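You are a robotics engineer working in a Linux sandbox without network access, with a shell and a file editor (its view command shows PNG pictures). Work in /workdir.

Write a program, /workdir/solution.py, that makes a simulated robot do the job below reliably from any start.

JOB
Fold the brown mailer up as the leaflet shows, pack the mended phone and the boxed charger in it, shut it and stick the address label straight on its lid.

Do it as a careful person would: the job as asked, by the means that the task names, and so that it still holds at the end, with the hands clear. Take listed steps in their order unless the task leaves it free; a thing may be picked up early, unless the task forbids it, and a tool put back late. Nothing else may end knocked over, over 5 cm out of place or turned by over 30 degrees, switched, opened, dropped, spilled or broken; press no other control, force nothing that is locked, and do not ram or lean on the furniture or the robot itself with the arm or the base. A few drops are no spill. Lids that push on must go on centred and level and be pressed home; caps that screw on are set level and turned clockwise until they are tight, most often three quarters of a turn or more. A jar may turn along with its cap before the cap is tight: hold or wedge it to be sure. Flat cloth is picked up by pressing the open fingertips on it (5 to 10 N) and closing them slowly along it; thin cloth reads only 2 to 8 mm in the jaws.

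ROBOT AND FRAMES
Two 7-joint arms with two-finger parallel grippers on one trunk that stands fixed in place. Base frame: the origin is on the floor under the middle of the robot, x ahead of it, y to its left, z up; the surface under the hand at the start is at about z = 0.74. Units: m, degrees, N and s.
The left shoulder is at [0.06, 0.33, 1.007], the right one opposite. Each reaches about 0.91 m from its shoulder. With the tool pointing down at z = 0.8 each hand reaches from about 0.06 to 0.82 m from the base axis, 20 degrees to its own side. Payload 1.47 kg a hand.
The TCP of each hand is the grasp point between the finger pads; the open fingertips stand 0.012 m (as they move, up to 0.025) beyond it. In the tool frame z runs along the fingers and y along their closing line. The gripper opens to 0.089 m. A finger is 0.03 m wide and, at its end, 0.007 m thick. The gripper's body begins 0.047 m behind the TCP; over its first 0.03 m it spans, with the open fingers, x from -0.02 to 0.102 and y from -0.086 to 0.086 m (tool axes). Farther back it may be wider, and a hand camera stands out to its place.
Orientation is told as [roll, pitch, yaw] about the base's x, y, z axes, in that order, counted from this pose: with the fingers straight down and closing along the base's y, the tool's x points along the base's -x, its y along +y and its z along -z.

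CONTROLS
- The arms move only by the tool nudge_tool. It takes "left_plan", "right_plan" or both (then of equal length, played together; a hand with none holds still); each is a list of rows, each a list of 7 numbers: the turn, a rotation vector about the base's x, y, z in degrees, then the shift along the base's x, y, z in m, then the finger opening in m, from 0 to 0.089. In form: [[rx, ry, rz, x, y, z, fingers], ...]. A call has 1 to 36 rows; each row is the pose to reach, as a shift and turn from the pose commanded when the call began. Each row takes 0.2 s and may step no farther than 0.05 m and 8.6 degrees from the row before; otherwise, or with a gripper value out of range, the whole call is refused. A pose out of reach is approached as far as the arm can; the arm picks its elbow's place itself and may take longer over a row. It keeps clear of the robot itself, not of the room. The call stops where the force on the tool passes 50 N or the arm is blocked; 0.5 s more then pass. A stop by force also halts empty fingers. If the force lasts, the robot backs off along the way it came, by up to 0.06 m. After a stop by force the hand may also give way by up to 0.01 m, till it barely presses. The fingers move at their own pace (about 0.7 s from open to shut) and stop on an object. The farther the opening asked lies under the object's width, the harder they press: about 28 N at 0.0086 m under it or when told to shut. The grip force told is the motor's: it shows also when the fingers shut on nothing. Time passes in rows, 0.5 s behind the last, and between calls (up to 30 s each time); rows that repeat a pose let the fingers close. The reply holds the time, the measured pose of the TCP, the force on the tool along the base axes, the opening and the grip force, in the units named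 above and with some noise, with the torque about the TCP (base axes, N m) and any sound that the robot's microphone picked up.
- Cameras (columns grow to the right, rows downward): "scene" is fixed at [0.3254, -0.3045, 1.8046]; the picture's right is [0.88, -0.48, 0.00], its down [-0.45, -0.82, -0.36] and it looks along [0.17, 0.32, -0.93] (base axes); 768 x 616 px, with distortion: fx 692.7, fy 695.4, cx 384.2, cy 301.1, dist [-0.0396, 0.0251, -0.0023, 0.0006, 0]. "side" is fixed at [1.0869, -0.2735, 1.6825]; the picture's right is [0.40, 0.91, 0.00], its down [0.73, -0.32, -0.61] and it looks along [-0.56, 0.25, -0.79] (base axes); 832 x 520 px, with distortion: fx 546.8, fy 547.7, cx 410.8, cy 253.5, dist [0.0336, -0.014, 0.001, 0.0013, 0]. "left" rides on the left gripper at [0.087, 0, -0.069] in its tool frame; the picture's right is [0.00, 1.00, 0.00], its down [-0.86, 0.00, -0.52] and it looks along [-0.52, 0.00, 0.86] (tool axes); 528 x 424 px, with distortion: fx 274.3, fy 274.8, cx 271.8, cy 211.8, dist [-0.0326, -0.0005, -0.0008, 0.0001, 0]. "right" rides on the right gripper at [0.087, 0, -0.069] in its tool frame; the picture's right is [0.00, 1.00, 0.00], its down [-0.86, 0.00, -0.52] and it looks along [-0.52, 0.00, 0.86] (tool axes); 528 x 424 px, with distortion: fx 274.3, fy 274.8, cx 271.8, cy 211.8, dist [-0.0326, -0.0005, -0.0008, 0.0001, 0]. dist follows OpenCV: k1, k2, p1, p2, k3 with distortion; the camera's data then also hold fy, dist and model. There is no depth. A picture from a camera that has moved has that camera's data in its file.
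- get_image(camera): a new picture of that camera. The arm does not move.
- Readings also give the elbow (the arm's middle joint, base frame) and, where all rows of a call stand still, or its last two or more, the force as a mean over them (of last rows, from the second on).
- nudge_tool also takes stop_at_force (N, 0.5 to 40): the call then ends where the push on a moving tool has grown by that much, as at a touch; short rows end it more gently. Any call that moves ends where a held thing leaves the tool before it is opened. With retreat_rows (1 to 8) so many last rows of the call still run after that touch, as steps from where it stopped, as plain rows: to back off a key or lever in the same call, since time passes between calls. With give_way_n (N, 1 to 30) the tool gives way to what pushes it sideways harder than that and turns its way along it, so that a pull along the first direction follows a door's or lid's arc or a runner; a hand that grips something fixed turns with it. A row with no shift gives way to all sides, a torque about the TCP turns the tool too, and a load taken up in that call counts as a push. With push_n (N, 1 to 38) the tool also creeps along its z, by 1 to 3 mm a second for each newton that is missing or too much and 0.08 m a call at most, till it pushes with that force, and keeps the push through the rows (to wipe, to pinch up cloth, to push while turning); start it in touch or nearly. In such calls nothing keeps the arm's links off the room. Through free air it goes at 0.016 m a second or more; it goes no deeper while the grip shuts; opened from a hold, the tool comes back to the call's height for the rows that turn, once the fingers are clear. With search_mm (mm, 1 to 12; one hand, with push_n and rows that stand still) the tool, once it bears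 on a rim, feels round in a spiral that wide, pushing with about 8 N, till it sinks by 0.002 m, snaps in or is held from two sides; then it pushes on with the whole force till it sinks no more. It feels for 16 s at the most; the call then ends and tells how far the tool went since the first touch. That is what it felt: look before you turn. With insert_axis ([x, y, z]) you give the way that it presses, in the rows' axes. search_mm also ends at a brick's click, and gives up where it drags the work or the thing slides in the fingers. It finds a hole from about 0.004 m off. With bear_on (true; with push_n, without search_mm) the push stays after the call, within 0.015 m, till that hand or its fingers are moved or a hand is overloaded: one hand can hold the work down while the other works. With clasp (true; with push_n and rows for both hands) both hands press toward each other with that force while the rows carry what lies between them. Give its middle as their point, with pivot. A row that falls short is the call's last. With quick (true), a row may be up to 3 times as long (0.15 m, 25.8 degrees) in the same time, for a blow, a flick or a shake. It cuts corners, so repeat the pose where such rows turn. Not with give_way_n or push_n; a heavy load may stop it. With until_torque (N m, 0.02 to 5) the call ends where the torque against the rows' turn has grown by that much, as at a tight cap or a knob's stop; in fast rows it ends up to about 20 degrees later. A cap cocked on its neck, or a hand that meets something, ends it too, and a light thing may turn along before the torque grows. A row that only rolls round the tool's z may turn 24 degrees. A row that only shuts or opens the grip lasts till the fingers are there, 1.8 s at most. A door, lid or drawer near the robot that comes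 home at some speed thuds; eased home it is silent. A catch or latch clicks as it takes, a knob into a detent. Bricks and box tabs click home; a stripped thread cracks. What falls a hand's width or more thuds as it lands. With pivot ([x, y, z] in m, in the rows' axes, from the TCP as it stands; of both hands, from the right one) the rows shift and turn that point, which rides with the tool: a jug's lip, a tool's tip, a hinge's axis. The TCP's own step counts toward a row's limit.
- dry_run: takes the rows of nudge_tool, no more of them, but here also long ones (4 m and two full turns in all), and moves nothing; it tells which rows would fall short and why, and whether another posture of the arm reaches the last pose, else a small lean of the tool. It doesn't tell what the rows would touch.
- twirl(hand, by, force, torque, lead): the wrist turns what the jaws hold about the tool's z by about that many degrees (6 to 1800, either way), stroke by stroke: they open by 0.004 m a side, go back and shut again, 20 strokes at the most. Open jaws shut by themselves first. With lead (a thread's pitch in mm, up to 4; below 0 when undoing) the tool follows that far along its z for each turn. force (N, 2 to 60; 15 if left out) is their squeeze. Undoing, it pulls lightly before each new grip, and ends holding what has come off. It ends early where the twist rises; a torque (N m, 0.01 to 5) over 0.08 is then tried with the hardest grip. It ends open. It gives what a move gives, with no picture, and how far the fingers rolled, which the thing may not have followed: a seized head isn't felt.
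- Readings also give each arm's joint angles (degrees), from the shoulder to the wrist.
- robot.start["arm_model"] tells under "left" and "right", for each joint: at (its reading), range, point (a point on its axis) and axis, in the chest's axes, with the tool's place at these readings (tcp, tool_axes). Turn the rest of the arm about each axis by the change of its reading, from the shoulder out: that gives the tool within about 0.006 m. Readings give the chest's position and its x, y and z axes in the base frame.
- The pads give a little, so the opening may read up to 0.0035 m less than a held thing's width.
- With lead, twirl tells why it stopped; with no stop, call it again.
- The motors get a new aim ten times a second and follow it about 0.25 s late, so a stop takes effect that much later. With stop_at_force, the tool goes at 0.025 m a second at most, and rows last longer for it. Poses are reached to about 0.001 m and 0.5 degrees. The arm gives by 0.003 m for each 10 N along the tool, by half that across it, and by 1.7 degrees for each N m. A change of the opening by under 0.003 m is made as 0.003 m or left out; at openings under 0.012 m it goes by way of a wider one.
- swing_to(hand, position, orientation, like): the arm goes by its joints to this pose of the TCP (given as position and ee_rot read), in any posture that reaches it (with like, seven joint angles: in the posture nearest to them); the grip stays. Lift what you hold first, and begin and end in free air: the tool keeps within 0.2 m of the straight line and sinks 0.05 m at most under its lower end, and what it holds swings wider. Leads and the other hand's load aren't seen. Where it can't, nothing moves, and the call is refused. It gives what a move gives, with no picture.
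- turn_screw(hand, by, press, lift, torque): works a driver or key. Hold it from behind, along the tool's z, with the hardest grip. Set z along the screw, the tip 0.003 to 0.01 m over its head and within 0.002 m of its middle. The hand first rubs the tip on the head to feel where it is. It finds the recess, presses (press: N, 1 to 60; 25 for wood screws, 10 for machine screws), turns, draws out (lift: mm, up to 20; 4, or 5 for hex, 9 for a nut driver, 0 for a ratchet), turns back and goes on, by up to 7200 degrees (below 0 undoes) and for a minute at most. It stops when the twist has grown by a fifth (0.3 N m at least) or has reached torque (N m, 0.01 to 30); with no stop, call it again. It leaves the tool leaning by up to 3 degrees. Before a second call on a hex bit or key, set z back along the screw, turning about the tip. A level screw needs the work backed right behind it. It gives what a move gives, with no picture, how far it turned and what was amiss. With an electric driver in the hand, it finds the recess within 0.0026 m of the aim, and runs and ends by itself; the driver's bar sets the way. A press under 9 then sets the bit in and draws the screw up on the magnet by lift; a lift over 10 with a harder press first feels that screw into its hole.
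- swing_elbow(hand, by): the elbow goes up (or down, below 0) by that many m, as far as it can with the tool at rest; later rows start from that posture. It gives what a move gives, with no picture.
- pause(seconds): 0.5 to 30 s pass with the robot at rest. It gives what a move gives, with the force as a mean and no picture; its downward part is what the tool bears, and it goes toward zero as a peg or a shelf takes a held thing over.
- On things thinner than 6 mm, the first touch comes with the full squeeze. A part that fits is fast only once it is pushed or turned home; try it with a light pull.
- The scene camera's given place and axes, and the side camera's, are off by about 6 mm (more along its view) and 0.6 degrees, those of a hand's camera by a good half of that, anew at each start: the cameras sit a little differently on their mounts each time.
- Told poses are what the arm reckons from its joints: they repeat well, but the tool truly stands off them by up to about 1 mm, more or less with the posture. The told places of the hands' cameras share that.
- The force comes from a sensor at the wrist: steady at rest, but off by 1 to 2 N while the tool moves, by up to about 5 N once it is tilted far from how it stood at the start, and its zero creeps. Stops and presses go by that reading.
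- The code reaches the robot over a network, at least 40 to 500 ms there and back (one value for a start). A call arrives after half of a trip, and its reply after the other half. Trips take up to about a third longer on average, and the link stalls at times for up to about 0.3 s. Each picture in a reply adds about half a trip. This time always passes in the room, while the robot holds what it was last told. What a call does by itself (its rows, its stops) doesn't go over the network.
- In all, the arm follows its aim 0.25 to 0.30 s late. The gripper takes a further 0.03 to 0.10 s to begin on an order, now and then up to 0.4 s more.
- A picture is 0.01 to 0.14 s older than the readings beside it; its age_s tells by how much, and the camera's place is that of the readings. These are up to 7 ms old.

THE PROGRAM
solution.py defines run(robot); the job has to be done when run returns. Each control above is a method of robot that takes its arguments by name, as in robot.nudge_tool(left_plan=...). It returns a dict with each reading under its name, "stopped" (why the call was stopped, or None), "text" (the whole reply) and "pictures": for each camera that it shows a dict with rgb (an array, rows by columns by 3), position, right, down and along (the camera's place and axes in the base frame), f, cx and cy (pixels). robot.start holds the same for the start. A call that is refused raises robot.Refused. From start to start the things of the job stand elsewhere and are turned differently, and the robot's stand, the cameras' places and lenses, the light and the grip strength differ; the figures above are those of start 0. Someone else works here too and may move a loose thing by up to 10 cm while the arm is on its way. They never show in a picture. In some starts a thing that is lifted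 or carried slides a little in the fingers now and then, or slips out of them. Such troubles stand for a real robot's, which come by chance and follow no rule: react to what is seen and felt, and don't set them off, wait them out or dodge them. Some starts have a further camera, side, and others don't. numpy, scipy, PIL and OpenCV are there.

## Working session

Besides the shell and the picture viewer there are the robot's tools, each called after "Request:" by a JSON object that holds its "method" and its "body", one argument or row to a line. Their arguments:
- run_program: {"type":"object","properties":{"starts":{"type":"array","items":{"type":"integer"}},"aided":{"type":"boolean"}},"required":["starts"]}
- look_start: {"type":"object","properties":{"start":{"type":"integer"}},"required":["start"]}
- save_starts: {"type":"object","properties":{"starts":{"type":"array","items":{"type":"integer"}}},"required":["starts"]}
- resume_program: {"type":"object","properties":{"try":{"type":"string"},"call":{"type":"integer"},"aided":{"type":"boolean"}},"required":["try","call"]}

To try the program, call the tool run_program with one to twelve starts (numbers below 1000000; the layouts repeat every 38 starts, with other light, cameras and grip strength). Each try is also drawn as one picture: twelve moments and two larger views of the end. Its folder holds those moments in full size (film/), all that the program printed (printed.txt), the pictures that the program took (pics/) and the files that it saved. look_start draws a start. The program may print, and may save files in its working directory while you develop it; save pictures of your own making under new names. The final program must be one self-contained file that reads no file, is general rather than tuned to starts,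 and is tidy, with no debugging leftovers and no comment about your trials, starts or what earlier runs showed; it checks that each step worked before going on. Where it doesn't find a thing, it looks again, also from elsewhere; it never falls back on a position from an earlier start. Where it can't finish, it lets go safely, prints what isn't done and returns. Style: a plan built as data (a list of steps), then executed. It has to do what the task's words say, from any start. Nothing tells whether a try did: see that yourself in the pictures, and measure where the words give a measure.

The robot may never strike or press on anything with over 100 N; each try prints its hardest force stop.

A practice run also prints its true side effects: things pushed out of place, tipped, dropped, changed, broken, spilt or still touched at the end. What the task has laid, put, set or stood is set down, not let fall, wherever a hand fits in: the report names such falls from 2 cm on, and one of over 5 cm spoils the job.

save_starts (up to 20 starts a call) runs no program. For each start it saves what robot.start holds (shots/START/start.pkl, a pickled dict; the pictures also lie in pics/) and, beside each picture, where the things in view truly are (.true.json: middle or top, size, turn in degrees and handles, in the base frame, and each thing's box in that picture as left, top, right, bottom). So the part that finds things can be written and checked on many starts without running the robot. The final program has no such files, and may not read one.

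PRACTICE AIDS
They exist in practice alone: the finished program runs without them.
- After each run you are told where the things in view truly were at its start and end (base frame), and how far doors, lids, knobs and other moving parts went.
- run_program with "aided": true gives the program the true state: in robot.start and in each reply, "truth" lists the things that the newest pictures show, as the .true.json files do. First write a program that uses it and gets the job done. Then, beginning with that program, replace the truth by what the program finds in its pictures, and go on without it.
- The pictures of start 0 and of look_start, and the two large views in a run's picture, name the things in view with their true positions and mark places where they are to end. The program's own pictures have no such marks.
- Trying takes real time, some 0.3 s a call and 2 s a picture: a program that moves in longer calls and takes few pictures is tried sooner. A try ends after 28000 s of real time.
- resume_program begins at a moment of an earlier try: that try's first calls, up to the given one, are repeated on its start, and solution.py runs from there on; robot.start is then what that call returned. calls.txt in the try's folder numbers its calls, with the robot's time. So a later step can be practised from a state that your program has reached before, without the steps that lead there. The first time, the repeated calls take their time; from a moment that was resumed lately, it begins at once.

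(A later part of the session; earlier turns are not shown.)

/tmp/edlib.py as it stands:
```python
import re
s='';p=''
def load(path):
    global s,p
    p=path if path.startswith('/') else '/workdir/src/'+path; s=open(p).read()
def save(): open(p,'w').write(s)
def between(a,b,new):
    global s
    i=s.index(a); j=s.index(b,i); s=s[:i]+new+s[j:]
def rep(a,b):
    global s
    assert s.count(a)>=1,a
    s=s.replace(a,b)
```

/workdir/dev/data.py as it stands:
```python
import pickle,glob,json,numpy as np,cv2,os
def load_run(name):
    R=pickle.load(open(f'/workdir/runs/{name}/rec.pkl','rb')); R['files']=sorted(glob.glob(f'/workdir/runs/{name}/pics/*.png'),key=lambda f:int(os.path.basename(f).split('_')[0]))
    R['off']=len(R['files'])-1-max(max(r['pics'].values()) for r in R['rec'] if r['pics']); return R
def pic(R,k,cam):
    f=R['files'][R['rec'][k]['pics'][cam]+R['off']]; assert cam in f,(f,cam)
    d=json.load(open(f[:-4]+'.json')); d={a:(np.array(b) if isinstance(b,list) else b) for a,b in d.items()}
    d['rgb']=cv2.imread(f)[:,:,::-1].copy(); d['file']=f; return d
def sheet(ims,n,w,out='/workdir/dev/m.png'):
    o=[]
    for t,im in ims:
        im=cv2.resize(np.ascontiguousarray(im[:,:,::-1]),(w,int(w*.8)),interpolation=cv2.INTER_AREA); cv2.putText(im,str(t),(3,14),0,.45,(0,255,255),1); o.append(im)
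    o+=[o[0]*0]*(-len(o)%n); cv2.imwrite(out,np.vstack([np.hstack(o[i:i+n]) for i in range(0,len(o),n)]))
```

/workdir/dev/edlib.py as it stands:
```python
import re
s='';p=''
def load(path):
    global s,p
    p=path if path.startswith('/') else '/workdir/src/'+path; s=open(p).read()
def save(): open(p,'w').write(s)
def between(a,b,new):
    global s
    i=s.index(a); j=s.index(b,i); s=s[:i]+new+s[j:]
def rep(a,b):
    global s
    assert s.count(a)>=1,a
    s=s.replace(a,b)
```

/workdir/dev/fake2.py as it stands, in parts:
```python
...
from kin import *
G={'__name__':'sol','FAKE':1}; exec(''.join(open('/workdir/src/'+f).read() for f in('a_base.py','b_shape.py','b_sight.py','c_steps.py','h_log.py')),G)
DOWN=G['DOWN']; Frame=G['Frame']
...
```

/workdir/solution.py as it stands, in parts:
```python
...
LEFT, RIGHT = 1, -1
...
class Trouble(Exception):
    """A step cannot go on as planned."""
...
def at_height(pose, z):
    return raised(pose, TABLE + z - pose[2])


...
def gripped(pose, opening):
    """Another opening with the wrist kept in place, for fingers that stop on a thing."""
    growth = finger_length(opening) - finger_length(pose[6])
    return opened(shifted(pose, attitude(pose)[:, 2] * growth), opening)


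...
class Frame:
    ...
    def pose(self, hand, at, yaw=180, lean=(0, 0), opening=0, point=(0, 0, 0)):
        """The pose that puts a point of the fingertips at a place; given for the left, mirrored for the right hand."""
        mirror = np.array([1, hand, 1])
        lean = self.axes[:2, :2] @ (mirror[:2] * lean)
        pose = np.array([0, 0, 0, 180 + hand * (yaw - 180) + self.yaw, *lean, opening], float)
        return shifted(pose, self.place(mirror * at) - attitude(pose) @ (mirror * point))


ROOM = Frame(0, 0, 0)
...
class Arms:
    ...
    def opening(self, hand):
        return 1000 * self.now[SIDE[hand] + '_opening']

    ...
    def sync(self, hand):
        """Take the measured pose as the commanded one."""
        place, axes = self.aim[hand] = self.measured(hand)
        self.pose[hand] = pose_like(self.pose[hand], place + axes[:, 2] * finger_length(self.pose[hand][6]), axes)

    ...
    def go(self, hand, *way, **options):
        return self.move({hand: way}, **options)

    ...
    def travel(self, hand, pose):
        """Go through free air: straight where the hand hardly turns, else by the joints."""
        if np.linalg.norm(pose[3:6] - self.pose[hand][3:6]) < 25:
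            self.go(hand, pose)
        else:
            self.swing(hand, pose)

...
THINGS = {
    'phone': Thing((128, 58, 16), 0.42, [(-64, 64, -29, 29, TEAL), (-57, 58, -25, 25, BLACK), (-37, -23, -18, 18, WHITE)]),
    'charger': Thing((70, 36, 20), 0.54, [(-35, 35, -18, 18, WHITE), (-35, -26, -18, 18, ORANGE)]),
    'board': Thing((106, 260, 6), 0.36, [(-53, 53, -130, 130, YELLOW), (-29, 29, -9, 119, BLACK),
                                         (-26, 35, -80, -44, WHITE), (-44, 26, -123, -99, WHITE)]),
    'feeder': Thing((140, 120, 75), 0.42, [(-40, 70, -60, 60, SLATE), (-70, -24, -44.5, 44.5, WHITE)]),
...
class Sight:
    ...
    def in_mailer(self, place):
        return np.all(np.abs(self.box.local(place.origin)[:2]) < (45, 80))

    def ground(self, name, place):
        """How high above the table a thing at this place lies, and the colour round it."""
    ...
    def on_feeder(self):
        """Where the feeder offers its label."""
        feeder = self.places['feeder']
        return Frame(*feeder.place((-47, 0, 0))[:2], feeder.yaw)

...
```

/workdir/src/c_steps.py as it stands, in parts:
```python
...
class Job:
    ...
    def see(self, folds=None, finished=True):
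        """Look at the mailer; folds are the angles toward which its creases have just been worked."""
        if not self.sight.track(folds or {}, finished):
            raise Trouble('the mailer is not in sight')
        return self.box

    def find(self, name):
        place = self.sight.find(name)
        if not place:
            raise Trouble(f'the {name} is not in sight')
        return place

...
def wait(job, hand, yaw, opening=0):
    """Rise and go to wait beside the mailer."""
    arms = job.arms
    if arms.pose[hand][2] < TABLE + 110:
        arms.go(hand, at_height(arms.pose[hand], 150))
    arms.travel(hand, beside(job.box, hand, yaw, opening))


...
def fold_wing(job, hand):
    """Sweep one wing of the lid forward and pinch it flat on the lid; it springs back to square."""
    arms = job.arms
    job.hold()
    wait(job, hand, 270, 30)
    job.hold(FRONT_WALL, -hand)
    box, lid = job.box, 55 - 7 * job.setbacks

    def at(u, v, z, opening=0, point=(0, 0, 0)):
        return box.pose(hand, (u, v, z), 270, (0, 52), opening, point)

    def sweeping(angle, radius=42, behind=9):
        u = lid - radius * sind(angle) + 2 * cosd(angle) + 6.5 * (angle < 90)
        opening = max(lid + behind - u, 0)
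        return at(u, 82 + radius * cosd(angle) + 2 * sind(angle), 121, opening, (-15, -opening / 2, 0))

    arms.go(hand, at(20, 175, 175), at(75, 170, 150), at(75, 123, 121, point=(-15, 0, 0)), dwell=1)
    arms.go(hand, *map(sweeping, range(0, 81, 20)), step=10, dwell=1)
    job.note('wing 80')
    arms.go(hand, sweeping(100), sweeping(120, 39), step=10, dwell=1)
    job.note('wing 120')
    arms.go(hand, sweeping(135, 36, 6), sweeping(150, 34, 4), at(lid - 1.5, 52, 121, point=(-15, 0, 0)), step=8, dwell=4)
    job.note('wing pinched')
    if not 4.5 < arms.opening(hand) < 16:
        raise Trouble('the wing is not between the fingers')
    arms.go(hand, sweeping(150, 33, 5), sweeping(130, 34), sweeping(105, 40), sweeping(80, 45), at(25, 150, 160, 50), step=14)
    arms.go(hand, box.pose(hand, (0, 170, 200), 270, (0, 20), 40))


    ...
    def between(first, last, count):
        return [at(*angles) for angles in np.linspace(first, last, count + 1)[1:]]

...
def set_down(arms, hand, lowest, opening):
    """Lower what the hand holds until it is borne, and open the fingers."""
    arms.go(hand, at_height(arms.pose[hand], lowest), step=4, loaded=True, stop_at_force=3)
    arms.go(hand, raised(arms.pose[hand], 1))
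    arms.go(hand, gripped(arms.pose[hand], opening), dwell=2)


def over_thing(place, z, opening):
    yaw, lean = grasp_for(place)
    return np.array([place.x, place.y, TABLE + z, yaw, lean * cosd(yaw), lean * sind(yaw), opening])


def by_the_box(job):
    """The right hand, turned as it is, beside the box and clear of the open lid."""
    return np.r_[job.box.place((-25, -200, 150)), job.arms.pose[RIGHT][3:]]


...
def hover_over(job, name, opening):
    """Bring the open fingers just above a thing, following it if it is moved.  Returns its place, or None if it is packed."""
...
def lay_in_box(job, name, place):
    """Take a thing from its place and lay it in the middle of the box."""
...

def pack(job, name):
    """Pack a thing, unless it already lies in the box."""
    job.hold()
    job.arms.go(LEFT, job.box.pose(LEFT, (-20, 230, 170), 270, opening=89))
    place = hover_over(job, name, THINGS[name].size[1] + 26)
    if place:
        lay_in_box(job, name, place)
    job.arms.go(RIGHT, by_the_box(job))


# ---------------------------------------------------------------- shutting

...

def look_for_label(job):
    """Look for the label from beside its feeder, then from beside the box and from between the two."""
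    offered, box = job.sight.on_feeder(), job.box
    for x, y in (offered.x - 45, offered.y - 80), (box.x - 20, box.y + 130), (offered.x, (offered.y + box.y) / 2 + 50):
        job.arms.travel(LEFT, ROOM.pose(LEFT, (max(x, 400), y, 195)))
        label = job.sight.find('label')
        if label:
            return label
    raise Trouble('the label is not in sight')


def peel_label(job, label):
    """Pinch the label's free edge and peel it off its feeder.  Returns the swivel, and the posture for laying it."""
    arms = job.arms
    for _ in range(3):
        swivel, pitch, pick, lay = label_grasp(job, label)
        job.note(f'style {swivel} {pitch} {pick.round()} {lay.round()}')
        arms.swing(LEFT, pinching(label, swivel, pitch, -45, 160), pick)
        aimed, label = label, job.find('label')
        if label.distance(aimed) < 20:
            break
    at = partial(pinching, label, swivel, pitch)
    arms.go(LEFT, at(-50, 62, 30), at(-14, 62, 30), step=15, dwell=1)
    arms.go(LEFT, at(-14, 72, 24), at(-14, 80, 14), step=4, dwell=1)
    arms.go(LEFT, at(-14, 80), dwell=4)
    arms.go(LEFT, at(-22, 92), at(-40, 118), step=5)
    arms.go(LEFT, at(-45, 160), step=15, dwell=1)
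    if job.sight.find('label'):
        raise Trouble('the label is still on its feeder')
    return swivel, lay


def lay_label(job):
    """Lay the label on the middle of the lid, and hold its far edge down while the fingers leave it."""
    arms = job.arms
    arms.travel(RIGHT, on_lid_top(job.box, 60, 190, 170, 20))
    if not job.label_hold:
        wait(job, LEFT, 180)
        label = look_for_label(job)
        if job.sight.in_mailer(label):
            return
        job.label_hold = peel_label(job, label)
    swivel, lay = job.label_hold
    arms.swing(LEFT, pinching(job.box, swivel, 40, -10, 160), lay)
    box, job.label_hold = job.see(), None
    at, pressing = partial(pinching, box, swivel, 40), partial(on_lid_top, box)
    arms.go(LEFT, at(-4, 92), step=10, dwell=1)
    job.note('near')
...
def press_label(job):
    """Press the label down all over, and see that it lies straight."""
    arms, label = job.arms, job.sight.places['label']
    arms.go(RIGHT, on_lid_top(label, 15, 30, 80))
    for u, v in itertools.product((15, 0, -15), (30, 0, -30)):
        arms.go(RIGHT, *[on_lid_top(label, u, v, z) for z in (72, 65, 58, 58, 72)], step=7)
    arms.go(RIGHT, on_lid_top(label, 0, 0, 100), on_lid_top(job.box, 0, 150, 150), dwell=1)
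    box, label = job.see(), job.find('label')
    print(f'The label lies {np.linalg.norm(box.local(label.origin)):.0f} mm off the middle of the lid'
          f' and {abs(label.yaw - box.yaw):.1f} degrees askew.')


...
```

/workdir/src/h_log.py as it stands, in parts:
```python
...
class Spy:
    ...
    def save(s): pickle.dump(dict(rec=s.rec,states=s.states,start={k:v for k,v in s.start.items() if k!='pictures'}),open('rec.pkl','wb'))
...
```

```bash
cd /workdir; for s in 76 93 105 97; do echo == $s; dev/lg 093_start$s 200 | grep -E 'AMISS|REFUSED|ELBOW|LOST|note\[|TILT|real|label|find' ; done
```

```text
== 76
== find the things @0
   note[crease_back_wall/lift]: ['stopped in row 3 (right hand): the held thing left the tool; the commanded pose is now the measured one']
   note[release_base/lift]: ['stopped in row 3 (right hand): the held thing left the tool; the commanded pose is now the measured one']
   note[release_base/lift]: ['stopped in row 3 (left hand): the held thing left the tool; the commanded pose is now the measured one']
   note[release_base/lift]: ['stopped in row 3 (right hand): the held thing left the tool; the commanded pose is now the measured one']
   note[roll_side]: ['heard: click']
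   note[roll_side]: ['heard: click']
 52  690s find [pack/hover_over/look_for] s0.87 phone [640.0, -376.0, -88.0] e(-0.8 0.1 0.2) true [0.64, -0.377, 0.754] y-178.0 t0 z[0.746, 0.762] 495 -26 -1.0 e(3.1 -0.5 -0.1) lid=-47 tuck=57 lw=94  
 53  694s find [pack/hover_over] s0.87 phone [640.0, -376.0, -88.0] e(-0.8 0.1 0.1) true [0.64, -0.377, 0.754] y-178.0 t0 z[0.746, 0.762] 495 -26 -1.0 e(3.1 -0.5 -0.1) lid=-47 tuck=57 lw=94  | l -20 2
   note[pack/lay_in_box/set_down]: ["stopped in row 5 (right hand): the force on the tool changed by as much as was asked; the commanded pose now lies on the row's line, as far along as the tool got"]
 55  717s find [pack/lay_in_box] s0.62 phone [498.0, -26.0, -91.0] e(-0.5 -0.1 0.1) true [0.498, -0.027, 0.751] y179.0 t0 z[0.743, 0.759] 498 -26 -1.0 e(-1.4 0.2 0.2) lid=-46 tuck=57 lw=94 rw=94  | l 
 56  727s find [pack/hover_over/look_for] s0.79 charger [636.0, -259.0, -178.0] e(-0.8 -0.7 0.2) true [0.635, -0.26, 0.756] y-178.0 t0 z[0.746, 0.766] 498 -26 -1.0 e(-1.5 0.4 0.2) lw=94 rw=94  | l -20
 57  731s find [pack/hover_over] s0.76 charger [636.0, -259.0, -178.0] e(-0.8 -0.7 0.1) true [0.635, -0.26, 0.756] y-178.0 t0 z[0.746, 0.766] 498 -26 -0.6 e(-1.8 0.2 -0.2) lw=94 rw=94  | l -20 231 170
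   note[pack/lay_in_box/set_down]: ["stopped in row 4 (right hand): the force on the tool changed by as much as was asked; the commanded pose now lies on the row's line, as far along as the tool got"]
 59  754s find [pack/lay_in_box] s0.82 charger [499.0, -26.0, -91.0] e(-0.3 -0.7 -0.7) true [0.5, -0.026, 0.769] y-90.0 t0 z[0.759, 0.779] 498 -26 -1.0 e(1.4 0.3 0.4) lid=-46 tuck=57 lw=94 rw=94  | l 
== lay the label on the lid @451
 62  801s find [lay_label/look_for_label] s0.42 s0.63 label [503.0, 328.0, -10.0] e(1.0 -1.8 -3.3) true [0.502, 0.33, 0.815] y-97.0 t0 z[0.815, 0.816] 496 -26 0.0 e(1.2 1.5 -0.7) lid=91 rw=94  | l -42
 63  806s find [lay_label/peel_label] s0.71 s0.77 label [503.0, 332.0, -6.0] e(0.3 1.8 0.6) true [0.502, 0.33, 0.815] y-97.0 t0 z[0.815, 0.816] 496 -26 0.0 e(1.2 1.5 -0.7) lid=91 tuck=88 rw=94  | l -4
 64  819s find [lay_label/peel_label] s0.41 s0.15 s0.14 label None  true [0.469, 0.333, 0.889] y-95.0 t41 z[0.873, 0.905] 496 -26 0.0 e(1.2 1.5 -0.7) lid=91 tuck=88 rw=94  | l -44 372 161 F0 0 1 o0.4 
   REFUSED swing_to it found no way there; nothing moved
 65  826s track [lay_label] 414/416  496 -25 0.0 e(0.9 0.6 -0.6) lid=91 tuck=88 lw=94 rw=94  | l -12 12 160 F0 0 1 o0.4 | r 54 -189 172 F1 -1 0 o0.0
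 66  830s note [lay_label]  near label [0.505, -0.026, 0.821] y-89.0 t41 496 -25 -0.4 e(1.0 0.7 -0.2) lid=91 tuck=88 lw=94 rw=94  | l -5 11 93 F0 1 1 o0.4 | r 54 -189 172 F1 -1 0 o0.0
 67  844s note [lay_label]  withdrawn label [0.5, -0.026, 0.802] y-89.0 t1 496 -26 -0.4 e(1.0 0.9 -0.2) lid=92 tuck=88 lw=94 rw=94  | l -37 11 171 F0 0 1 o14.0 | r 11 -21 64 F-1 -3 9 o0.0
 68  852s find [lay_label] s0.56 s0.19 s0.64 label [501.0, -26.0, 0.0] e(0.7 0.5 -0.7) true [0.5, -0.026, 0.802] y-89.0 t3 z[0.801, 0.803] 496 -26 -0.4 e(1.0 0.9 -0.2) lid=92 tuck=88 lw=94 rw=94  | l 
== press the label down @488
 69  887s track [press_label] 343/346  498 -25 -0.2 e(1.0 0.3 -0.3) lid=92 tuck=88 lw=94 rw=94  | l -11 200 200 F0 0 1 o14.0 | r -2 -150 150 F0 0 -0 o0.0
 70  887s find [press_label] s0.55 s0.19 s0.64 label [502.0, -24.0, 1.0] e(0.9 0.5 -0.1) true [0.501, -0.025, 0.802] y-89.0 t3 z[0.801, 0.803] 498 -25 -0.2 e(1.0 0.3 -0.3) lid=92 tuck=88 lw=94 rw=94  
real 2733.8539016246796
== 93
== find the things @0
   note[crease_back_wall/lift]: ['stopped in row 3 (right hand): the held thing left the tool; the commanded pose is now the measured one']
   note[stand_back_wall]: ['right hand out of reach, approached as far as the arm can: row 2 (row 2: the arm is stretched; short by 0.017 m and 0.0 degrees)']
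   note[stand_back_wall]: ['right hand out of reach, approached as far as the arm can: row 2 (row 2: the arm is stretched; short by 0.022 m and 0.0 degrees)']
   note[release_base/lift]: ['stopped in row 3 (right hand): the held thing left the tool; the commanded pose is now the measured one']
   note[release_base/lift]: ['stopped in row 3 (left hand): the held thing left the tool; the commanded pose is now the measured one']
   note[release_base/lift]: ['stopped in row 3 (right hand): the held thing left the tool; the commanded pose is now the measured one']
 29  325s track [take_front_wall] 189/198  505 -45 0.0 e(-0.8 0.6 0.1) TILT2  | l 28 219 200 F-1 0 -0 o0.0 | r -59 -58 37 F-0 -1 2 o2.7
   note[roll_side]: ['heard: click']
 32  382s track [] 242/268 236/254 208/271 178/247  544 -24 0.0 e(0.3 0.2 -0.1) TILT2  | l -9 200 199 F-0 1 0 o88.7 | r -54 -58 38 F0 1 9 o2.7
   note[roll_side]: ['heard: click']
 46  551s find [pack/hover_over/look_for] s0.83 phone [646.0, -332.0, 187.0] e(-0.4 0.4 -0.3) true [0.646, -0.332, 0.754] y97.0 t0 z[0.746, 0.762] 544 -24 -0.3 e(2.4 -1.2 -0.2) lw=93 rw=94  | l -20 23
 47  554s find [pack/hover_over] s0.84 phone [646.0, -332.0, 187.0] e(0.3 -0.3 -0.4) true [0.646, -0.332, 0.754] y97.0 t0 z[0.746, 0.762] 544 -24 -0.3 e(2.4 -1.2 -0.2) lw=93 rw=94  | l -20 230 170 F-0
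   note[pack/lay_in_box/set_down]: ["stopped in row 5 (right hand): the force on the tool changed by as much as was asked; the commanded pose now lies on the row's line, as far along as the tool got"]
 49  573s find [pack/lay_in_box] s0.55 phone [546.0, -24.0, -91.0] e(-0.5 -0.2 0.5) true [0.546, -0.024, 0.751] y179.0 t0 z[0.743, 0.759] 545 -24 -1.0 e(-0.4 0.1 0.6) lid=-46 tuck=56 lw=93 rw=94  | l 
 50  584s find [pack/hover_over/look_for] s0.85 charger [763.0, -319.0, 97.0] e(-1.4 -0.4 -0.3) true [0.762, -0.318, 0.756] y97.0 t0 z[0.746, 0.766] 545 -24 -1.0 e(0.0 0.2 0.6) lid=-46 tuck=56 lw=93 r
 51  586s find [pack/hover_over] s0.81 charger [763.0, -319.0, 97.0] e(-1.4 -0.4 -0.4) true [0.762, -0.318, 0.756] y97.0 t0 z[0.746, 0.766] 545 -24 -1.0 e(0.0 0.2 0.6) lid=-46 tuck=56 lw=93 rw=94  | l
   note[pack/lay_in_box/set_down]: ["stopped in row 6 (right hand): the force on the tool changed by as much as was asked; the commanded pose now lies on the row's line, as far along as the tool got"]
 53  606s find [pack/lay_in_box] s0.79 charger [546.0, -23.0, 89.0] e(-0.8 -0.5 0.2) true [0.545, -0.022, 0.769] y89.0 t0 z[0.759, 0.779] 545 -24 -1.0 e(0.4 0.7 0.3) lid=-46 tuck=56 lw=93 rw=94  | l -
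== lay the label on the lid @419
 56  643s find [lay_label/look_for_label] s0.46 s0.59 label [671.0, 392.0, -19.0] e(0.8 2.1 -5.8) true [0.67, 0.39, 0.815] y-103.0 t0 z[0.815, 0.816] 542 -24 0.0 e(1.3 1.6 -0.1) lid=91 tuck=88 rw=94  
 57  646s find [lay_label/peel_label] s0.73 s0.76 label [670.0, 392.0, -13.0] e(-0.1 2.4 -0.4) true [0.67, 0.39, 0.815] y-103.0 t0 z[0.815, 0.816] 542 -24 0.0 e(1.3 1.6 -0.1) lid=91 tuck=88 rw=94  | l
 58  658s find [lay_label/peel_label] s0.40 s0.07 s0.10 label None  true [0.639, 0.397, 0.891] y-102.0 t32 z[0.876, 0.905] 542 -24 0.0 e(1.3 1.6 -0.1) lid=91 tuck=88 rw=94  | l 86 443 160 F-0 1 0 o0.3
   REFUSED swing_to it found no way there; nothing moved
 59  663s track [lay_label] 346/356  542 -24 0.0 e(0.7 1.1 -0.1) lid=91 tuck=88 lw=93 rw=94  | l -10 19 160 F-1 1 -0 o0.3 | r 54 -190 172 F0 0 1 o0.0
 60  665s note [lay_label]  near label [0.55, -0.025, 0.82] y-89.0 t42 542 -24 0.0 e(0.8 1.0 -0.1) lid=91 tuck=88 lw=93 rw=94  | l -4 19 92 F-0 0 0 o0.3 | r 54 -189 172 F0 0 1 o0.0
 61  678s note [lay_label]  withdrawn label [0.546, -0.025, 0.802] y-89.0 t2 543 -24 0.2 e(0.4 1.0 -0.3) lid=92 tuck=88 lw=93 rw=94  | l -36 18 171 F-0 1 0 o13.9 | r 12 -22 65 F-2 -1 10 o0.0
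 62  685s find [lay_label] s0.40 s0.05 s0.68 label [547.0, -25.0, 1.0] e(1.2 0.2 0.3) true [0.546, -0.025, 0.802] y-89.0 t3 z[0.801, 0.804] 543 -24 0.2 e(0.4 1.0 -0.3) lid=92 tuck=88 lw=93 rw=94  | l 
== press the label down @456
 63  714s track [press_label] 217/218  544 -23 0.2 e(0.6 0.5 -0.2) lid=92 tuck=88 lw=93 rw=94  | l -12 200 200 F-0 0 -0 o13.9 | r -2 -151 150 F0 0 1 o0.0
 64  714s find [press_label] s0.39 s0.05 s0.65 label [548.0, -23.0, 1.0] e(0.4 0.8 0.4) true [0.548, -0.024, 0.802] y-89.0 t3 z[0.801, 0.803] 544 -23 0.2 e(0.6 0.5 -0.2) lid=92 tuck=88 lw=93 rw=94  | 
real 2387.707042694092
== 105
== find the things @0
   note[crease_back_wall/lift]: ['stopped in row 3 (right hand): the held thing left the tool; the commanded pose is now the measured one']
   note[release_base/lift]: ['stopped in row 3 (right hand): the held thing left the tool; the commanded pose is now the measured one']
   note[release_base/lift]: ['stopped in row 3 (left hand): the held thing left the tool; the commanded pose is now the measured one']
 24  259s track [carry/take_front_wall] 139/153  402 40 0.0 e(-1.1 0.8 -0.5) TILT2  | l -59 57 38 F1 -1 1 o2.7 | r -3 -271 200 F1 -0 -0 o0.0
   note[release_base/lift]: ['stopped in row 3 (right hand): the held thing left the tool; the commanded pose is now the measured one']
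   note[roll_side]: ['stopped in row 14 (left hand): the held thing left the tool; the commanded pose is now the measured one']
   note[roll_side]: ['heard: click']
 35  388s track [] 287/317 272/301 288/331 215/312  464 -26 -1.0 e(-0.8 -1.8 0.6) TILT3  | l -11 204 200 F-0 0 -0 o88.9 | r -53 -55 39 F1 -0 -0 o2.7
   note[roll_side]: ['heard: click']
 49  550s find [pack/hover_over/look_for] s0.73 phone [611.0, -295.0, 24.0] e(-0.6 -0.4 -0.3) true [0.611, -0.294, 0.754] y-66.0 t0 z[0.746, 0.762] 494 -28 -0.6 e(1.7 -0.7 -0.1) lw=93 rw=93  | l -20 2
 50  552s find [pack/hover_over] s0.80 phone [611.0, -295.0, 24.0] e(-0.6 -1.1 -0.4) true [0.611, -0.294, 0.754] y-66.0 t0 z[0.746, 0.762] 494 -28 -0.6 e(1.7 -0.7 -0.1) lw=93 rw=93  | l -20 230 170 F-
   note[pack/lay_in_box/set_down]: ["stopped in row 5 (right hand): the force on the tool changed by as much as was asked; the commanded pose now lies on the row's line, as far along as the tool got"]
 52  570s find [pack/lay_in_box] s0.50 phone [493.0, -29.0, 90.0] e(-0.6 0.9 0.2) true [0.494, -0.028, 0.751] y0.0 t0 z[0.743, 0.759] 495 -28 0.0 e(-0.0 -0.6 -0.2) lid=-46 tuck=56 lw=93 rw=93  | l -17
 53  579s find [pack/hover_over/look_for] s0.81 charger [504.0, -342.0, -67.0] e(0.6 -0.4 -0.8) true [0.504, -0.341, 0.756] y-66.0 t0 z[0.746, 0.766] 495 -28 0.0 e(-0.4 -0.6 -0.2) lw=93 rw=93  | l -21
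 54  582s find [pack/hover_over] s0.76 charger [504.0, -342.0, -67.0] e(0.6 -0.4 -0.9) true [0.504, -0.341, 0.756] y-66.0 t0 z[0.746, 0.766] 495 -28 0.0 e(-0.4 -0.6 -0.2) lw=93  | l -21 230 170 F0 0 -
   note[pack/lay_in_box/set_down]: ["stopped in row 6 (right hand): the force on the tool changed by as much as was asked; the commanded pose now lies on the row's line, as far along as the tool got"]
 56  599s find [pack/lay_in_box] s0.79 charger [494.0, -28.0, -90.0] e(0.2 0.2 -0.1) true [0.494, -0.028, 0.769] y-90.0 t0 z[0.759, 0.779] 495 -28 0.0 e(0.3 -0.2 -0.0) lid=-46 tuck=56 lw=93 rw=93  | l
== lay the label on the lid @433
 59  633s find [lay_label/look_for_label] s0.66 s0.75 label [510.0, 376.0, -4.0] e(-0.1 0.5 0.2) true [0.51, 0.375, 0.815] y-94.0 t0 z[0.815, 0.816] 489 -28 1.0 e(-0.5 0.2 -0.5) lid=91 tuck=88 rw=93  
 60  637s find [lay_label/peel_label] s0.72 s0.74 label [511.0, 375.0, -4.0] e(0.8 -0.3 -0.4) true [0.51, 0.375, 0.815] y-94.0 t0 z[0.815, 0.816] 489 -28 1.0 e(-0.5 0.2 -0.5) lid=91 tuck=88 rw=93  | l
 61  648s find [lay_label/peel_label] s0.51 s0.23 s0.16 label None  true [0.477, 0.378, 0.889] y-92.0 t41 z[0.872, 0.905] 489 -28 1.0 e(-0.5 0.2 -0.5) lid=91 tuck=88 rw=93  | l -20 417 161 F2 -1 -1 o0
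   REFUSED swing_to it found no way there; nothing moved
 62  652s track [lay_label] 450/464  489 -28 1.0 e(-0.8 0.5 -0.5) lid=91 tuck=88 lw=93 rw=93  | l -11 11 161 F2 -0 -1 o0.4 | r 53 -190 172 F1 -1 0 o0.0
 63  655s note [lay_label]  near label [0.496, -0.026, 0.82] y-88.0 t42 489 -28 0.6 e(-0.6 0.4 -0.1) lid=91 tuck=88 lw=93 rw=93  | l -5 12 93 F1 -0 -1 o0.4 | r 53 -190 172 F1 -1 -0 o0.0
 64  667s note [lay_label]  withdrawn label [0.492, -0.027, 0.803] y-88.0 t1 489 -28 0.6 e(-0.6 0.8 -0.1) lid=92 tuck=88 lw=93 rw=93  | l -37 11 171 F2 -0 -1 o14.1 | r 11 -22 64 F-2 -3 10 o0.0
 65  673s find [lay_label] s0.46 s0.16 s0.37 label None  true [0.492, -0.027, 0.802] y-88.0 t3 z[0.801, 0.803] 489 -28 0.6 e(-0.6 0.8 -0.1) lid=92 tuck=88 lw=93 rw=93  | l -10 200 200 F-0 -1 0 o14.1 |
   AMISS the label is not in sight
== lay the label on the lid @477
 67  685s find [lay_label/look_for_label] s0.54 s0.16 s0.30 label None  true [0.492, -0.027, 0.802] y-88.0 t3 z[0.801, 0.803] 489 -28 0.3 F~89 B~90 lid~91 tuck~88 lfe~89 lbe~87 lo~90 lt~88 li~91 lw~93
 68  687s find [lay_label/look_for_label] s0.46 s0.09 s0.74 label [492.0, -26.0, 2.0] e(0.2 1.0 -0.3) true [0.492, -0.027, 0.802] y-88.0 t3 z[0.801, 0.803] 489 -28 0.3 F~89 B~90 lid~91 tuck~88 lfe~89 
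== press the label down @487
 69  716s track [press_label] 286/292  492 -26 0.5 F~89 B~91 lid~91 tuck~88 lfe~89 lbe~86 lo~90 lt~88 li~91 lw~93 rfe~89 rbe~87 ro~90 rt~88 ri~91 rw~93  | l -22 129 195 F-0 -0 0 o0.0 | r -3 -152 149 F
 70  716s find [press_label] s0.47 s0.10 s0.74 label [495.0, -23.0, 2.0] e(1.2 1.9 -0.1) true [0.494, -0.025, 0.802] y-88.0 t3 z[0.801, 0.803] 492 -26 0.5 F~89 B~91 lid~91 tuck~88 lfe~89 lbe~86 lo~90 
real 2372.632645368576
== 97
== find the things @0
   note[crease_back_wall/lift]: ['stopped in row 3 (right hand): the held thing left the tool; the commanded pose is now the measured one']
   note[release_base/lift]: ['stopped in row 3 (right hand): the held thing left the tool; the commanded pose is now the measured one']
   note[raise_side]: ["right hand out of reach, approached as far as the arm can: row 6 (row 6: the arm would meet the robot's body; short by 0.004 m and 0.0 degrees)"]
   note[raise_side]: ["right hand out of reach, approached as far as the arm can: row 1 (row 1: the arm would meet the robot's body; short by 0.004 m and 0.0 degrees)"]
   note[release_base/lift]: ['stopped in row 3 (left hand): the held thing left the tool; the commanded pose is now the measured one']
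 24  290s track [carry/take_front_wall] 109/121  304 38 0.0 e(-0.3 0.5 -0.8) TILT2  | l -60 57 37 F0 -0 2 o2.9 | r 85 -282 200 F-0 0 -0 o0.0
   note[raise_side]: ["left hand out of reach, approached as far as the arm can: row 6 (row 6: the arm would meet the robot's body; short by 0.004 m and 0.0 degrees)"]
   note[raise_side]: ["left hand out of reach, approached as far as the arm can: row 1 (row 1: the arm would meet the robot's body; short by 0.004 m and 0.0 degrees)"]
   note[raise_side]: ["left hand out of reach, approached as far as the arm can: row 3 (row 3: the arm would meet the robot's body; short by 0.004 m and 0.0 degrees)"]
   note[release_base/lift]: ['stopped in row 3 (right hand): the held thing left the tool; the commanded pose is now the measured one']
 32  377s track [carry/take_front_wall] 142/152  305 -45 0.0 e(-0.4 0.6 -0.1) TILT2  | l -59 58 38 F1 -0 2 o2.9 | r 96 -211 200 F-0 0 -0 o0.0
   note[roll_side]: ['stopped in row 14 (left hand): the held thing left the tool; the commanded pose is now the measured one']
   note[roll_side]: ['heard: click']
   note[roll_side]: ['heard: click']
 52  650s find [pack/hover_over/look_for] s0.77 phone [539.0, -405.0, -51.0] e(-0.3 -0.4 -0.3) true [0.54, -0.405, 0.754] y-141.0 t0 z[0.746, 0.762] 501 -26 0.0 e(2.1 -0.2 -0.2) lid=-47 tuck=56 lw=93 
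 53  653s find [pack/hover_over] s0.87 phone [539.0, -405.0, -51.0] e(-0.3 -0.4 -0.4) true [0.54, -0.405, 0.754] y-141.0 t0 z[0.746, 0.762] 501 -26 0.0 e(2.1 -0.2 -0.2) lid=-47 tuck=56 lw=93  | l -20 
   note[pack/lay_in_box/set_down]: ["stopped in row 5 (right hand): the force on the tool changed by as much as was asked; the commanded pose now lies on the row's line, as far along as the tool got"]
 55  675s find [pack/lay_in_box] s0.65 phone [502.0, -27.0, -89.0] e(-0.7 0.3 -0.3) true [0.502, -0.028, 0.751] y-179.0 t0 z[0.743, 0.759] 503 -27 1.0 e(-0.4 -0.6 -0.7) lid=-46 tuck=56 lw=93 rw=94  | 
 56  685s find [pack/hover_over/look_for] s0.84 charger [468.0, -313.0, -142.0] e(-1.0 -0.3 -0.8) true [0.467, -0.314, 0.756] y-141.0 t0 z[0.746, 0.766] 503 -27 0.3 e(-0.4 -0.6 0.0) lw=93  | l -20 229
 57  688s find [pack/hover_over] s0.81 charger [467.0, -314.0, -141.0] e(-0.3 -0.3 -0.4) true [0.467, -0.314, 0.756] y-141.0 t0 z[0.746, 0.766] 503 -27 0.3 e(-0.4 -0.6 0.0) lw=93  | l -20 229 170 F0 0
   note[pack/lay_in_box/set_down]: ["stopped in row 6 (right hand): the force on the tool changed by as much as was asked; the commanded pose now lies on the row's line, as far along as the tool got"]
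 59  709s find [pack/lay_in_box] s0.84 charger [504.0, -26.0, -90.0] e(0.1 0.9 -0.6) true [0.503, -0.026, 0.769] y-89.0 t0 z[0.759, 0.779] 503 -27 1.0 e(0.5 -0.3 -0.5) lid=-46 tuck=56 lw=93 rw=94  | l
== lay the label on the lid @454
 62  753s find [lay_label/look_for_label] s0.50 s0.76 label [485.0, 349.0, -36.0] e(1.2 0.9 0.2) true [0.484, 0.349, 0.815] y-126.0 t0 z[0.815, 0.816] 499 -26 2.0 e(0.5 1.5 -0.5) lid=91 rw=94  | l -51
 63  757s find [lay_label/peel_label] s0.75 s0.80 label [484.0, 350.0, -36.0] e(-0.3 0.9 0.1) true [0.484, 0.349, 0.815] y-126.0 t0 z[0.815, 0.816] 499 -26 2.0 e(0.5 1.5 -0.5) lid=91 tuck=88 rw=94  | 
 64  770s find [lay_label/peel_label] s0.54 s0.23 s0.13 label None  true [0.458, 0.368, 0.89] y-125.0 t35 z[0.875, 0.905] 499 -26 2.0 e(0.5 1.5 -0.5) lid=91 tuck=88 rw=94  | l -30 417 160 F1 -1 0 o0.4
   REFUSED swing_to it found no way there; nothing moved
 65  776s track [lay_label] 428/430  500 -26 2.0 e(-0.3 1.0 -0.4) lid=91 tuck=88 lw=93  | l -10 18 160 F2 0 1 o0.4 | r 54 -190 173 F-2 -0 -1 o0.0
 66  780s note [lay_label]  near label [0.507, -0.026, 0.82] y-88.0 t41 499 -26 1.6 e(-0.2 0.9 -0.0) lid=91 tuck=88 lw=93 rw=94  | l -5 18 92 F2 0 2 o0.4 | r 54 -190 173 F-1 -0 -1 o0.0
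 67  792s note [lay_label]  withdrawn label [0.503, -0.025, 0.802] y-88.0 t2 499 -26 1.9 e(0.0 0.7 -0.4) lid=92 tuck=88 lw=93 rw=94  | l -36 18 171 F2 0 1 o14.1 | r 12 -21 65 F-5 -2 9 o0.0
 68  800s find [lay_label] s0.58 s0.13 s0.68 label [504.0, -25.0, 2.0] e(0.5 -0.2 0.5) true [0.503, -0.025, 0.802] y-88.0 t3 z[0.801, 0.804] 499 -26 1.7 e(-0.2 0.7 -0.1) lid=92 tuck=88 lw=93 rw=94  | 
== press the label down @491
 69  832s track [press_label] 363/371  503 -24 1.9 F~90 B~92 lid~88 tuck~88 lfe~89 lbe~87 lo~89 lt~88 li~91 lw~93 rfe~89 rbe~87 ro~89 rt~88 ri~91 rw~93  | l -12 198 200 F0 0 -0 o14.1 | r -5 -152 150 F
 70  832s find [press_label] s0.63 s0.16 s0.68 label [506.0, -23.0, 3.0] e(0.2 -0.5 -0.2) true [0.506, -0.023, 0.802] y-87.0 t3 z[0.801, 0.803] 503 -24 1.9 F~90 B~92 lid~88 tuck~88 lfe~89 lbe~87 lo~89
real 2595.6403381824493
```

View /workdir/runs/093_start105/film.png

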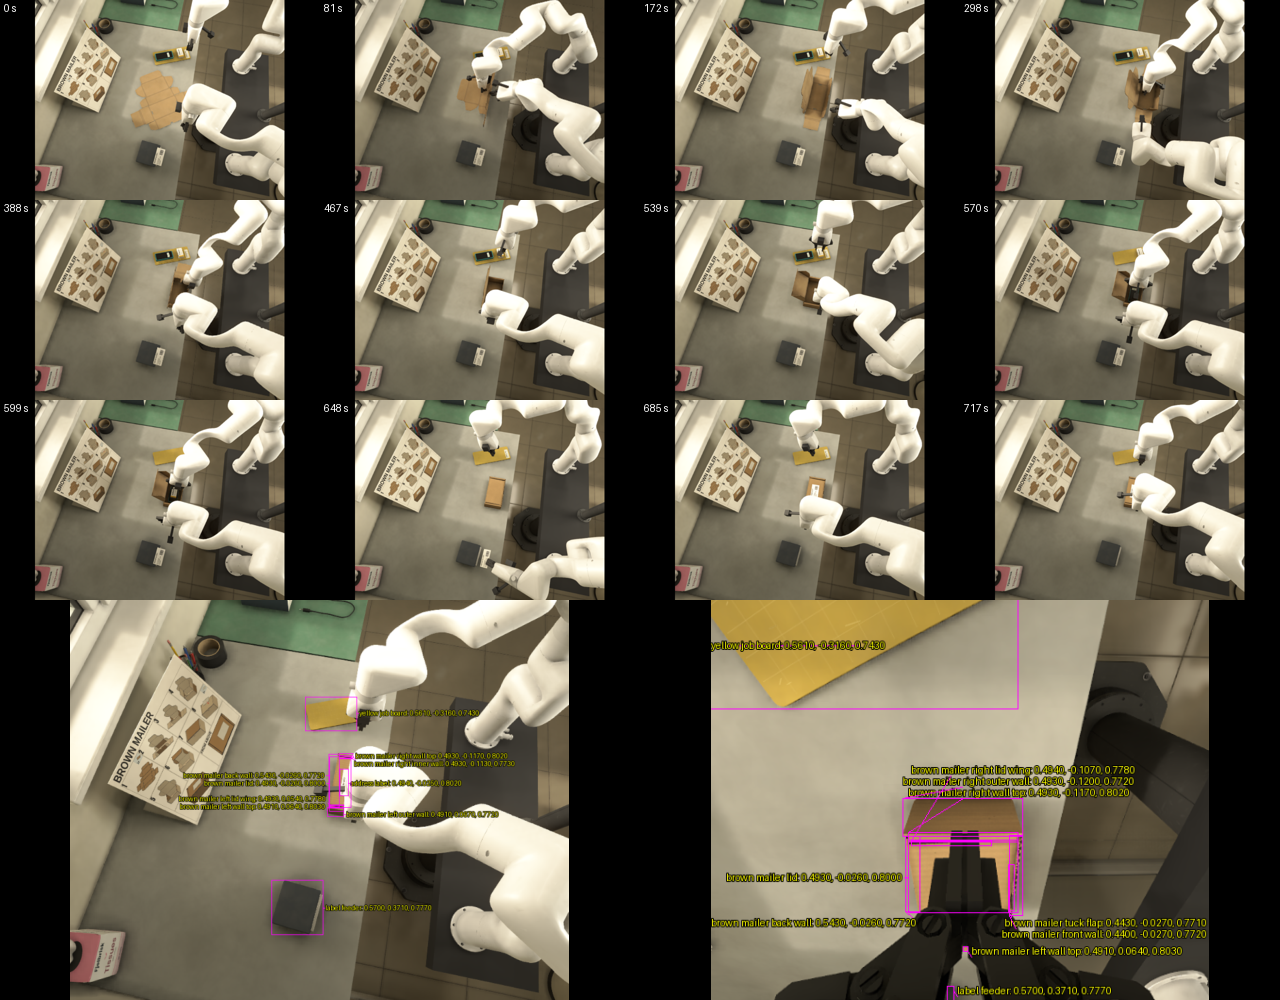

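```bash
cd /workdir; cat dev/show.py; python3 dev/show.py 093_start105 61:slr 62:slr 65:slr 68:slr
```

```text
import sys; sys.path.insert(0,'/workdir/dev')
from data import *
ims=[]
for a in sys.argv[1:]:
    if '_start' in a: R=load_run(a); run=a; continue
    k,_,cs=a.partition(':'); k=int(k)
    for c in R['rec'][k]['pics']:
        if not cs or (c[0] if c!='side' else 'd') in cs: ims.append((f'{run[-7:]} {k} {c}',pic(R,k,c)['rgb']))
sheet(ims,3,528)
```

View /workdir/dev/m.png

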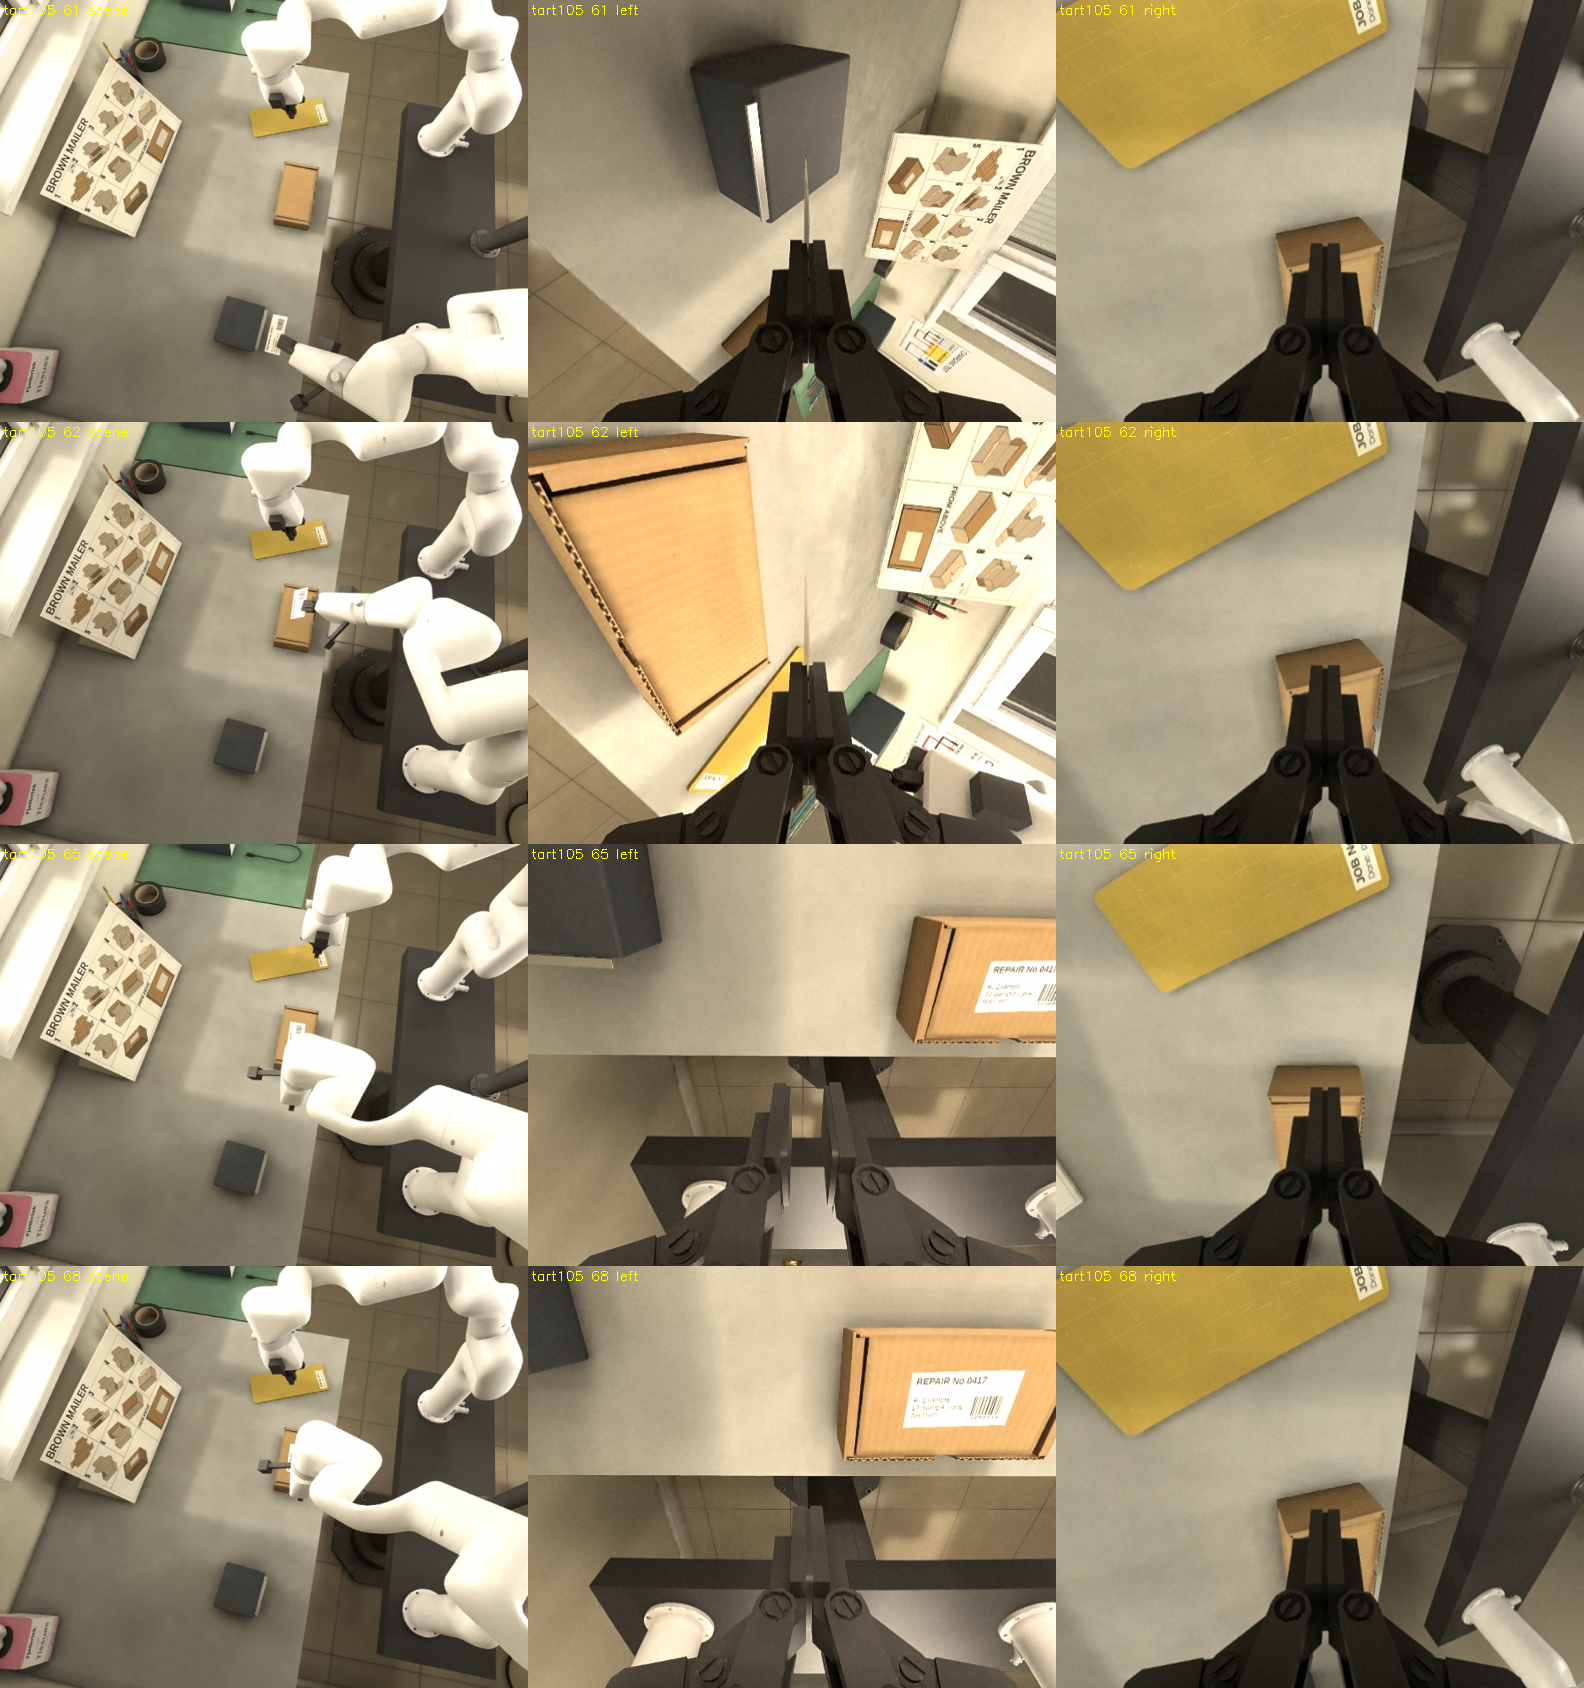

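```bash
cd /workdir; cat > /tmp/e2.py <<'EOF'
import sys; sys.path.insert(0,'/workdir/dev')
import edlib as E
E.load('c_steps.py')
E.rep('''    arms.go(hand, *map(sweeping, range(0, 81, 20)), step=10, dwell=1)
    job.note('wing 80')
    arms.go(hand, sweeping(100), sweeping(120, 39), step=10, dwell=1)
    job.note('wing 120')
''','''    arms.go(hand, *map(sweeping, range(0, 101, 20)), sweeping(120, 39), step=10, dwell=1)
''')
E.between('def look_for_label(job):','def peel_label','''def look_for_label(job, laid=False):
    """Look for the label from beside its feeder, from between that and the box, and from beside the box."""
    offered, box = job.sight.on_feeder(), job.box
    lookouts = [(offered.x - 45, offered.y - 80), (offered.x, (offered.y + box.y) / 2 + 50), (box.x - 20, box.y + 120)]
    for x, y in lookouts[::-1] if laid else lookouts:
        job.arms.travel(LEFT, ROOM.pose(LEFT, (max(x, 400), y, 195)))
        label = job.sight.find('label')
        if label:
            return label
    raise Trouble('the label is not in sight')


''')
E.rep('''    wait(job, LEFT, 180)
    if not job.sight.in_mailer(job.find('label')):
''','''    if not job.sight.in_mailer(look_for_label(job, laid=True)):
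''')
E.rep('''    box, label = job.see(), job.find('label')
    print(''','''    label, box = look_for_label(job, laid=True), job.see()
    print(''')
E.between('def pack(job, name):','# ---------------------------------------------------------------- shutting','''def put_back(job, name, place):
    """Set a thing that is still in the fingers down where it was taken."""
    arms, width = job.arms, THINGS[name].size[1]
    if abs(arms.opening(RIGHT) - width) < 5:
        arms.sync(RIGHT)
        hold = gripped(over_thing(place, job.sight.ground(name, place)[0] + 25, width), width - 12)
        arms.go(RIGHT, at_height(arms.pose[RIGHT], 95), at_height(hold, 95), hold, step=20, loaded=True)
        set_down(arms, RIGHT, 0, width + 20)


def pack(job, name):
    """Pack a thing, unless it already lies in the box."""
    job.hold()
    job.arms.go(LEFT, job.box.pose(LEFT, (-20, 230, 170), 270, opening=89))
    place = hover_over(job, name, THINGS[name].size[1] + 26)
    if place:
        try:
            lay_in_box(job, name, place)
        except Trouble:
            put_back(job, name, place)
            raise
    job.arms.go(RIGHT, by_the_box(job))


''')
E.save()
EOF
python3 /tmp/e2.py; src/mk h_log.py; dev/fk | grep -v ^style | tail -30; cat dev/fk; python3 -m pyflakes solution.py 2>&1 | head; awk 'length>130' src/[abc]_*.py | wc -l
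```

```text
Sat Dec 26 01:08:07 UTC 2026
carry:1055/release_side_wall:968 wall 22:431 7:431
crease_back_wall:1089/drag_blank:1034 drag brush 18:15 11:9
lay_label:1590 other 30:-14
lay_label:1592 other 30:-14
press_label:1607 other 0:-14 2:-14 4:-14 6:-14 8:-14 10:-14 12:-14 14:-14 16:-14 18:-14 20:-14 22:-14 24:-14 26:-14 28:-14 30:-14 32:-14 34:-14 36:-14 1:-14 3:-14 5:-14 7:-14 9:-14 11:-14 13:-14 15:-14 17:-14 19:-14 21:-14 
press_label:1608 other 0:-9 2:-9 4:-9 6:-9 8:-9 10:-9 12:-9 14:-9 16:-9 18:-9 20:-9 22:-9 24:-9 26:-9 28:-9 30:-9 32:-9 34:-9 36:-9 1:-9 3:-9 5:-9 7:-9 9:-9 11:-9 13:-9 15:-9 17:-9 19:-9 21:-9 23:-9 25:-9 27:-9 29:-9 31:-9 
stand_back_wall:1134 reach 17:3
take_front_wall:981/wait:837 wall 22:431 7:431
take_side_wall:954/wait:837 wall 7:430
#!/bin/sh
cd /workdir; python3 dev/fake2.py $(seq 0 2 37) > /tmp/fa & python3 dev/fake2.py $(seq 1 2 37) > /tmp/fb; wait
cat /tmp/fa /tmp/fb | python3 -c "
import sys,re,collections
D=collections.OrderedDict()
for l in sys.stdin:
    m=re.match(r'(\S+ [A-Za-z][A-Za-z0-9 ]*?) (\d+:.*)',l)
    if m: D.setdefault(m[1],[]).append(m[2].strip())
    else: print(l.strip()[:250])
for k in sorted(D): print(k,' '.join(D[k])[:200])"
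python3.13: No module named pyflakes
11
```

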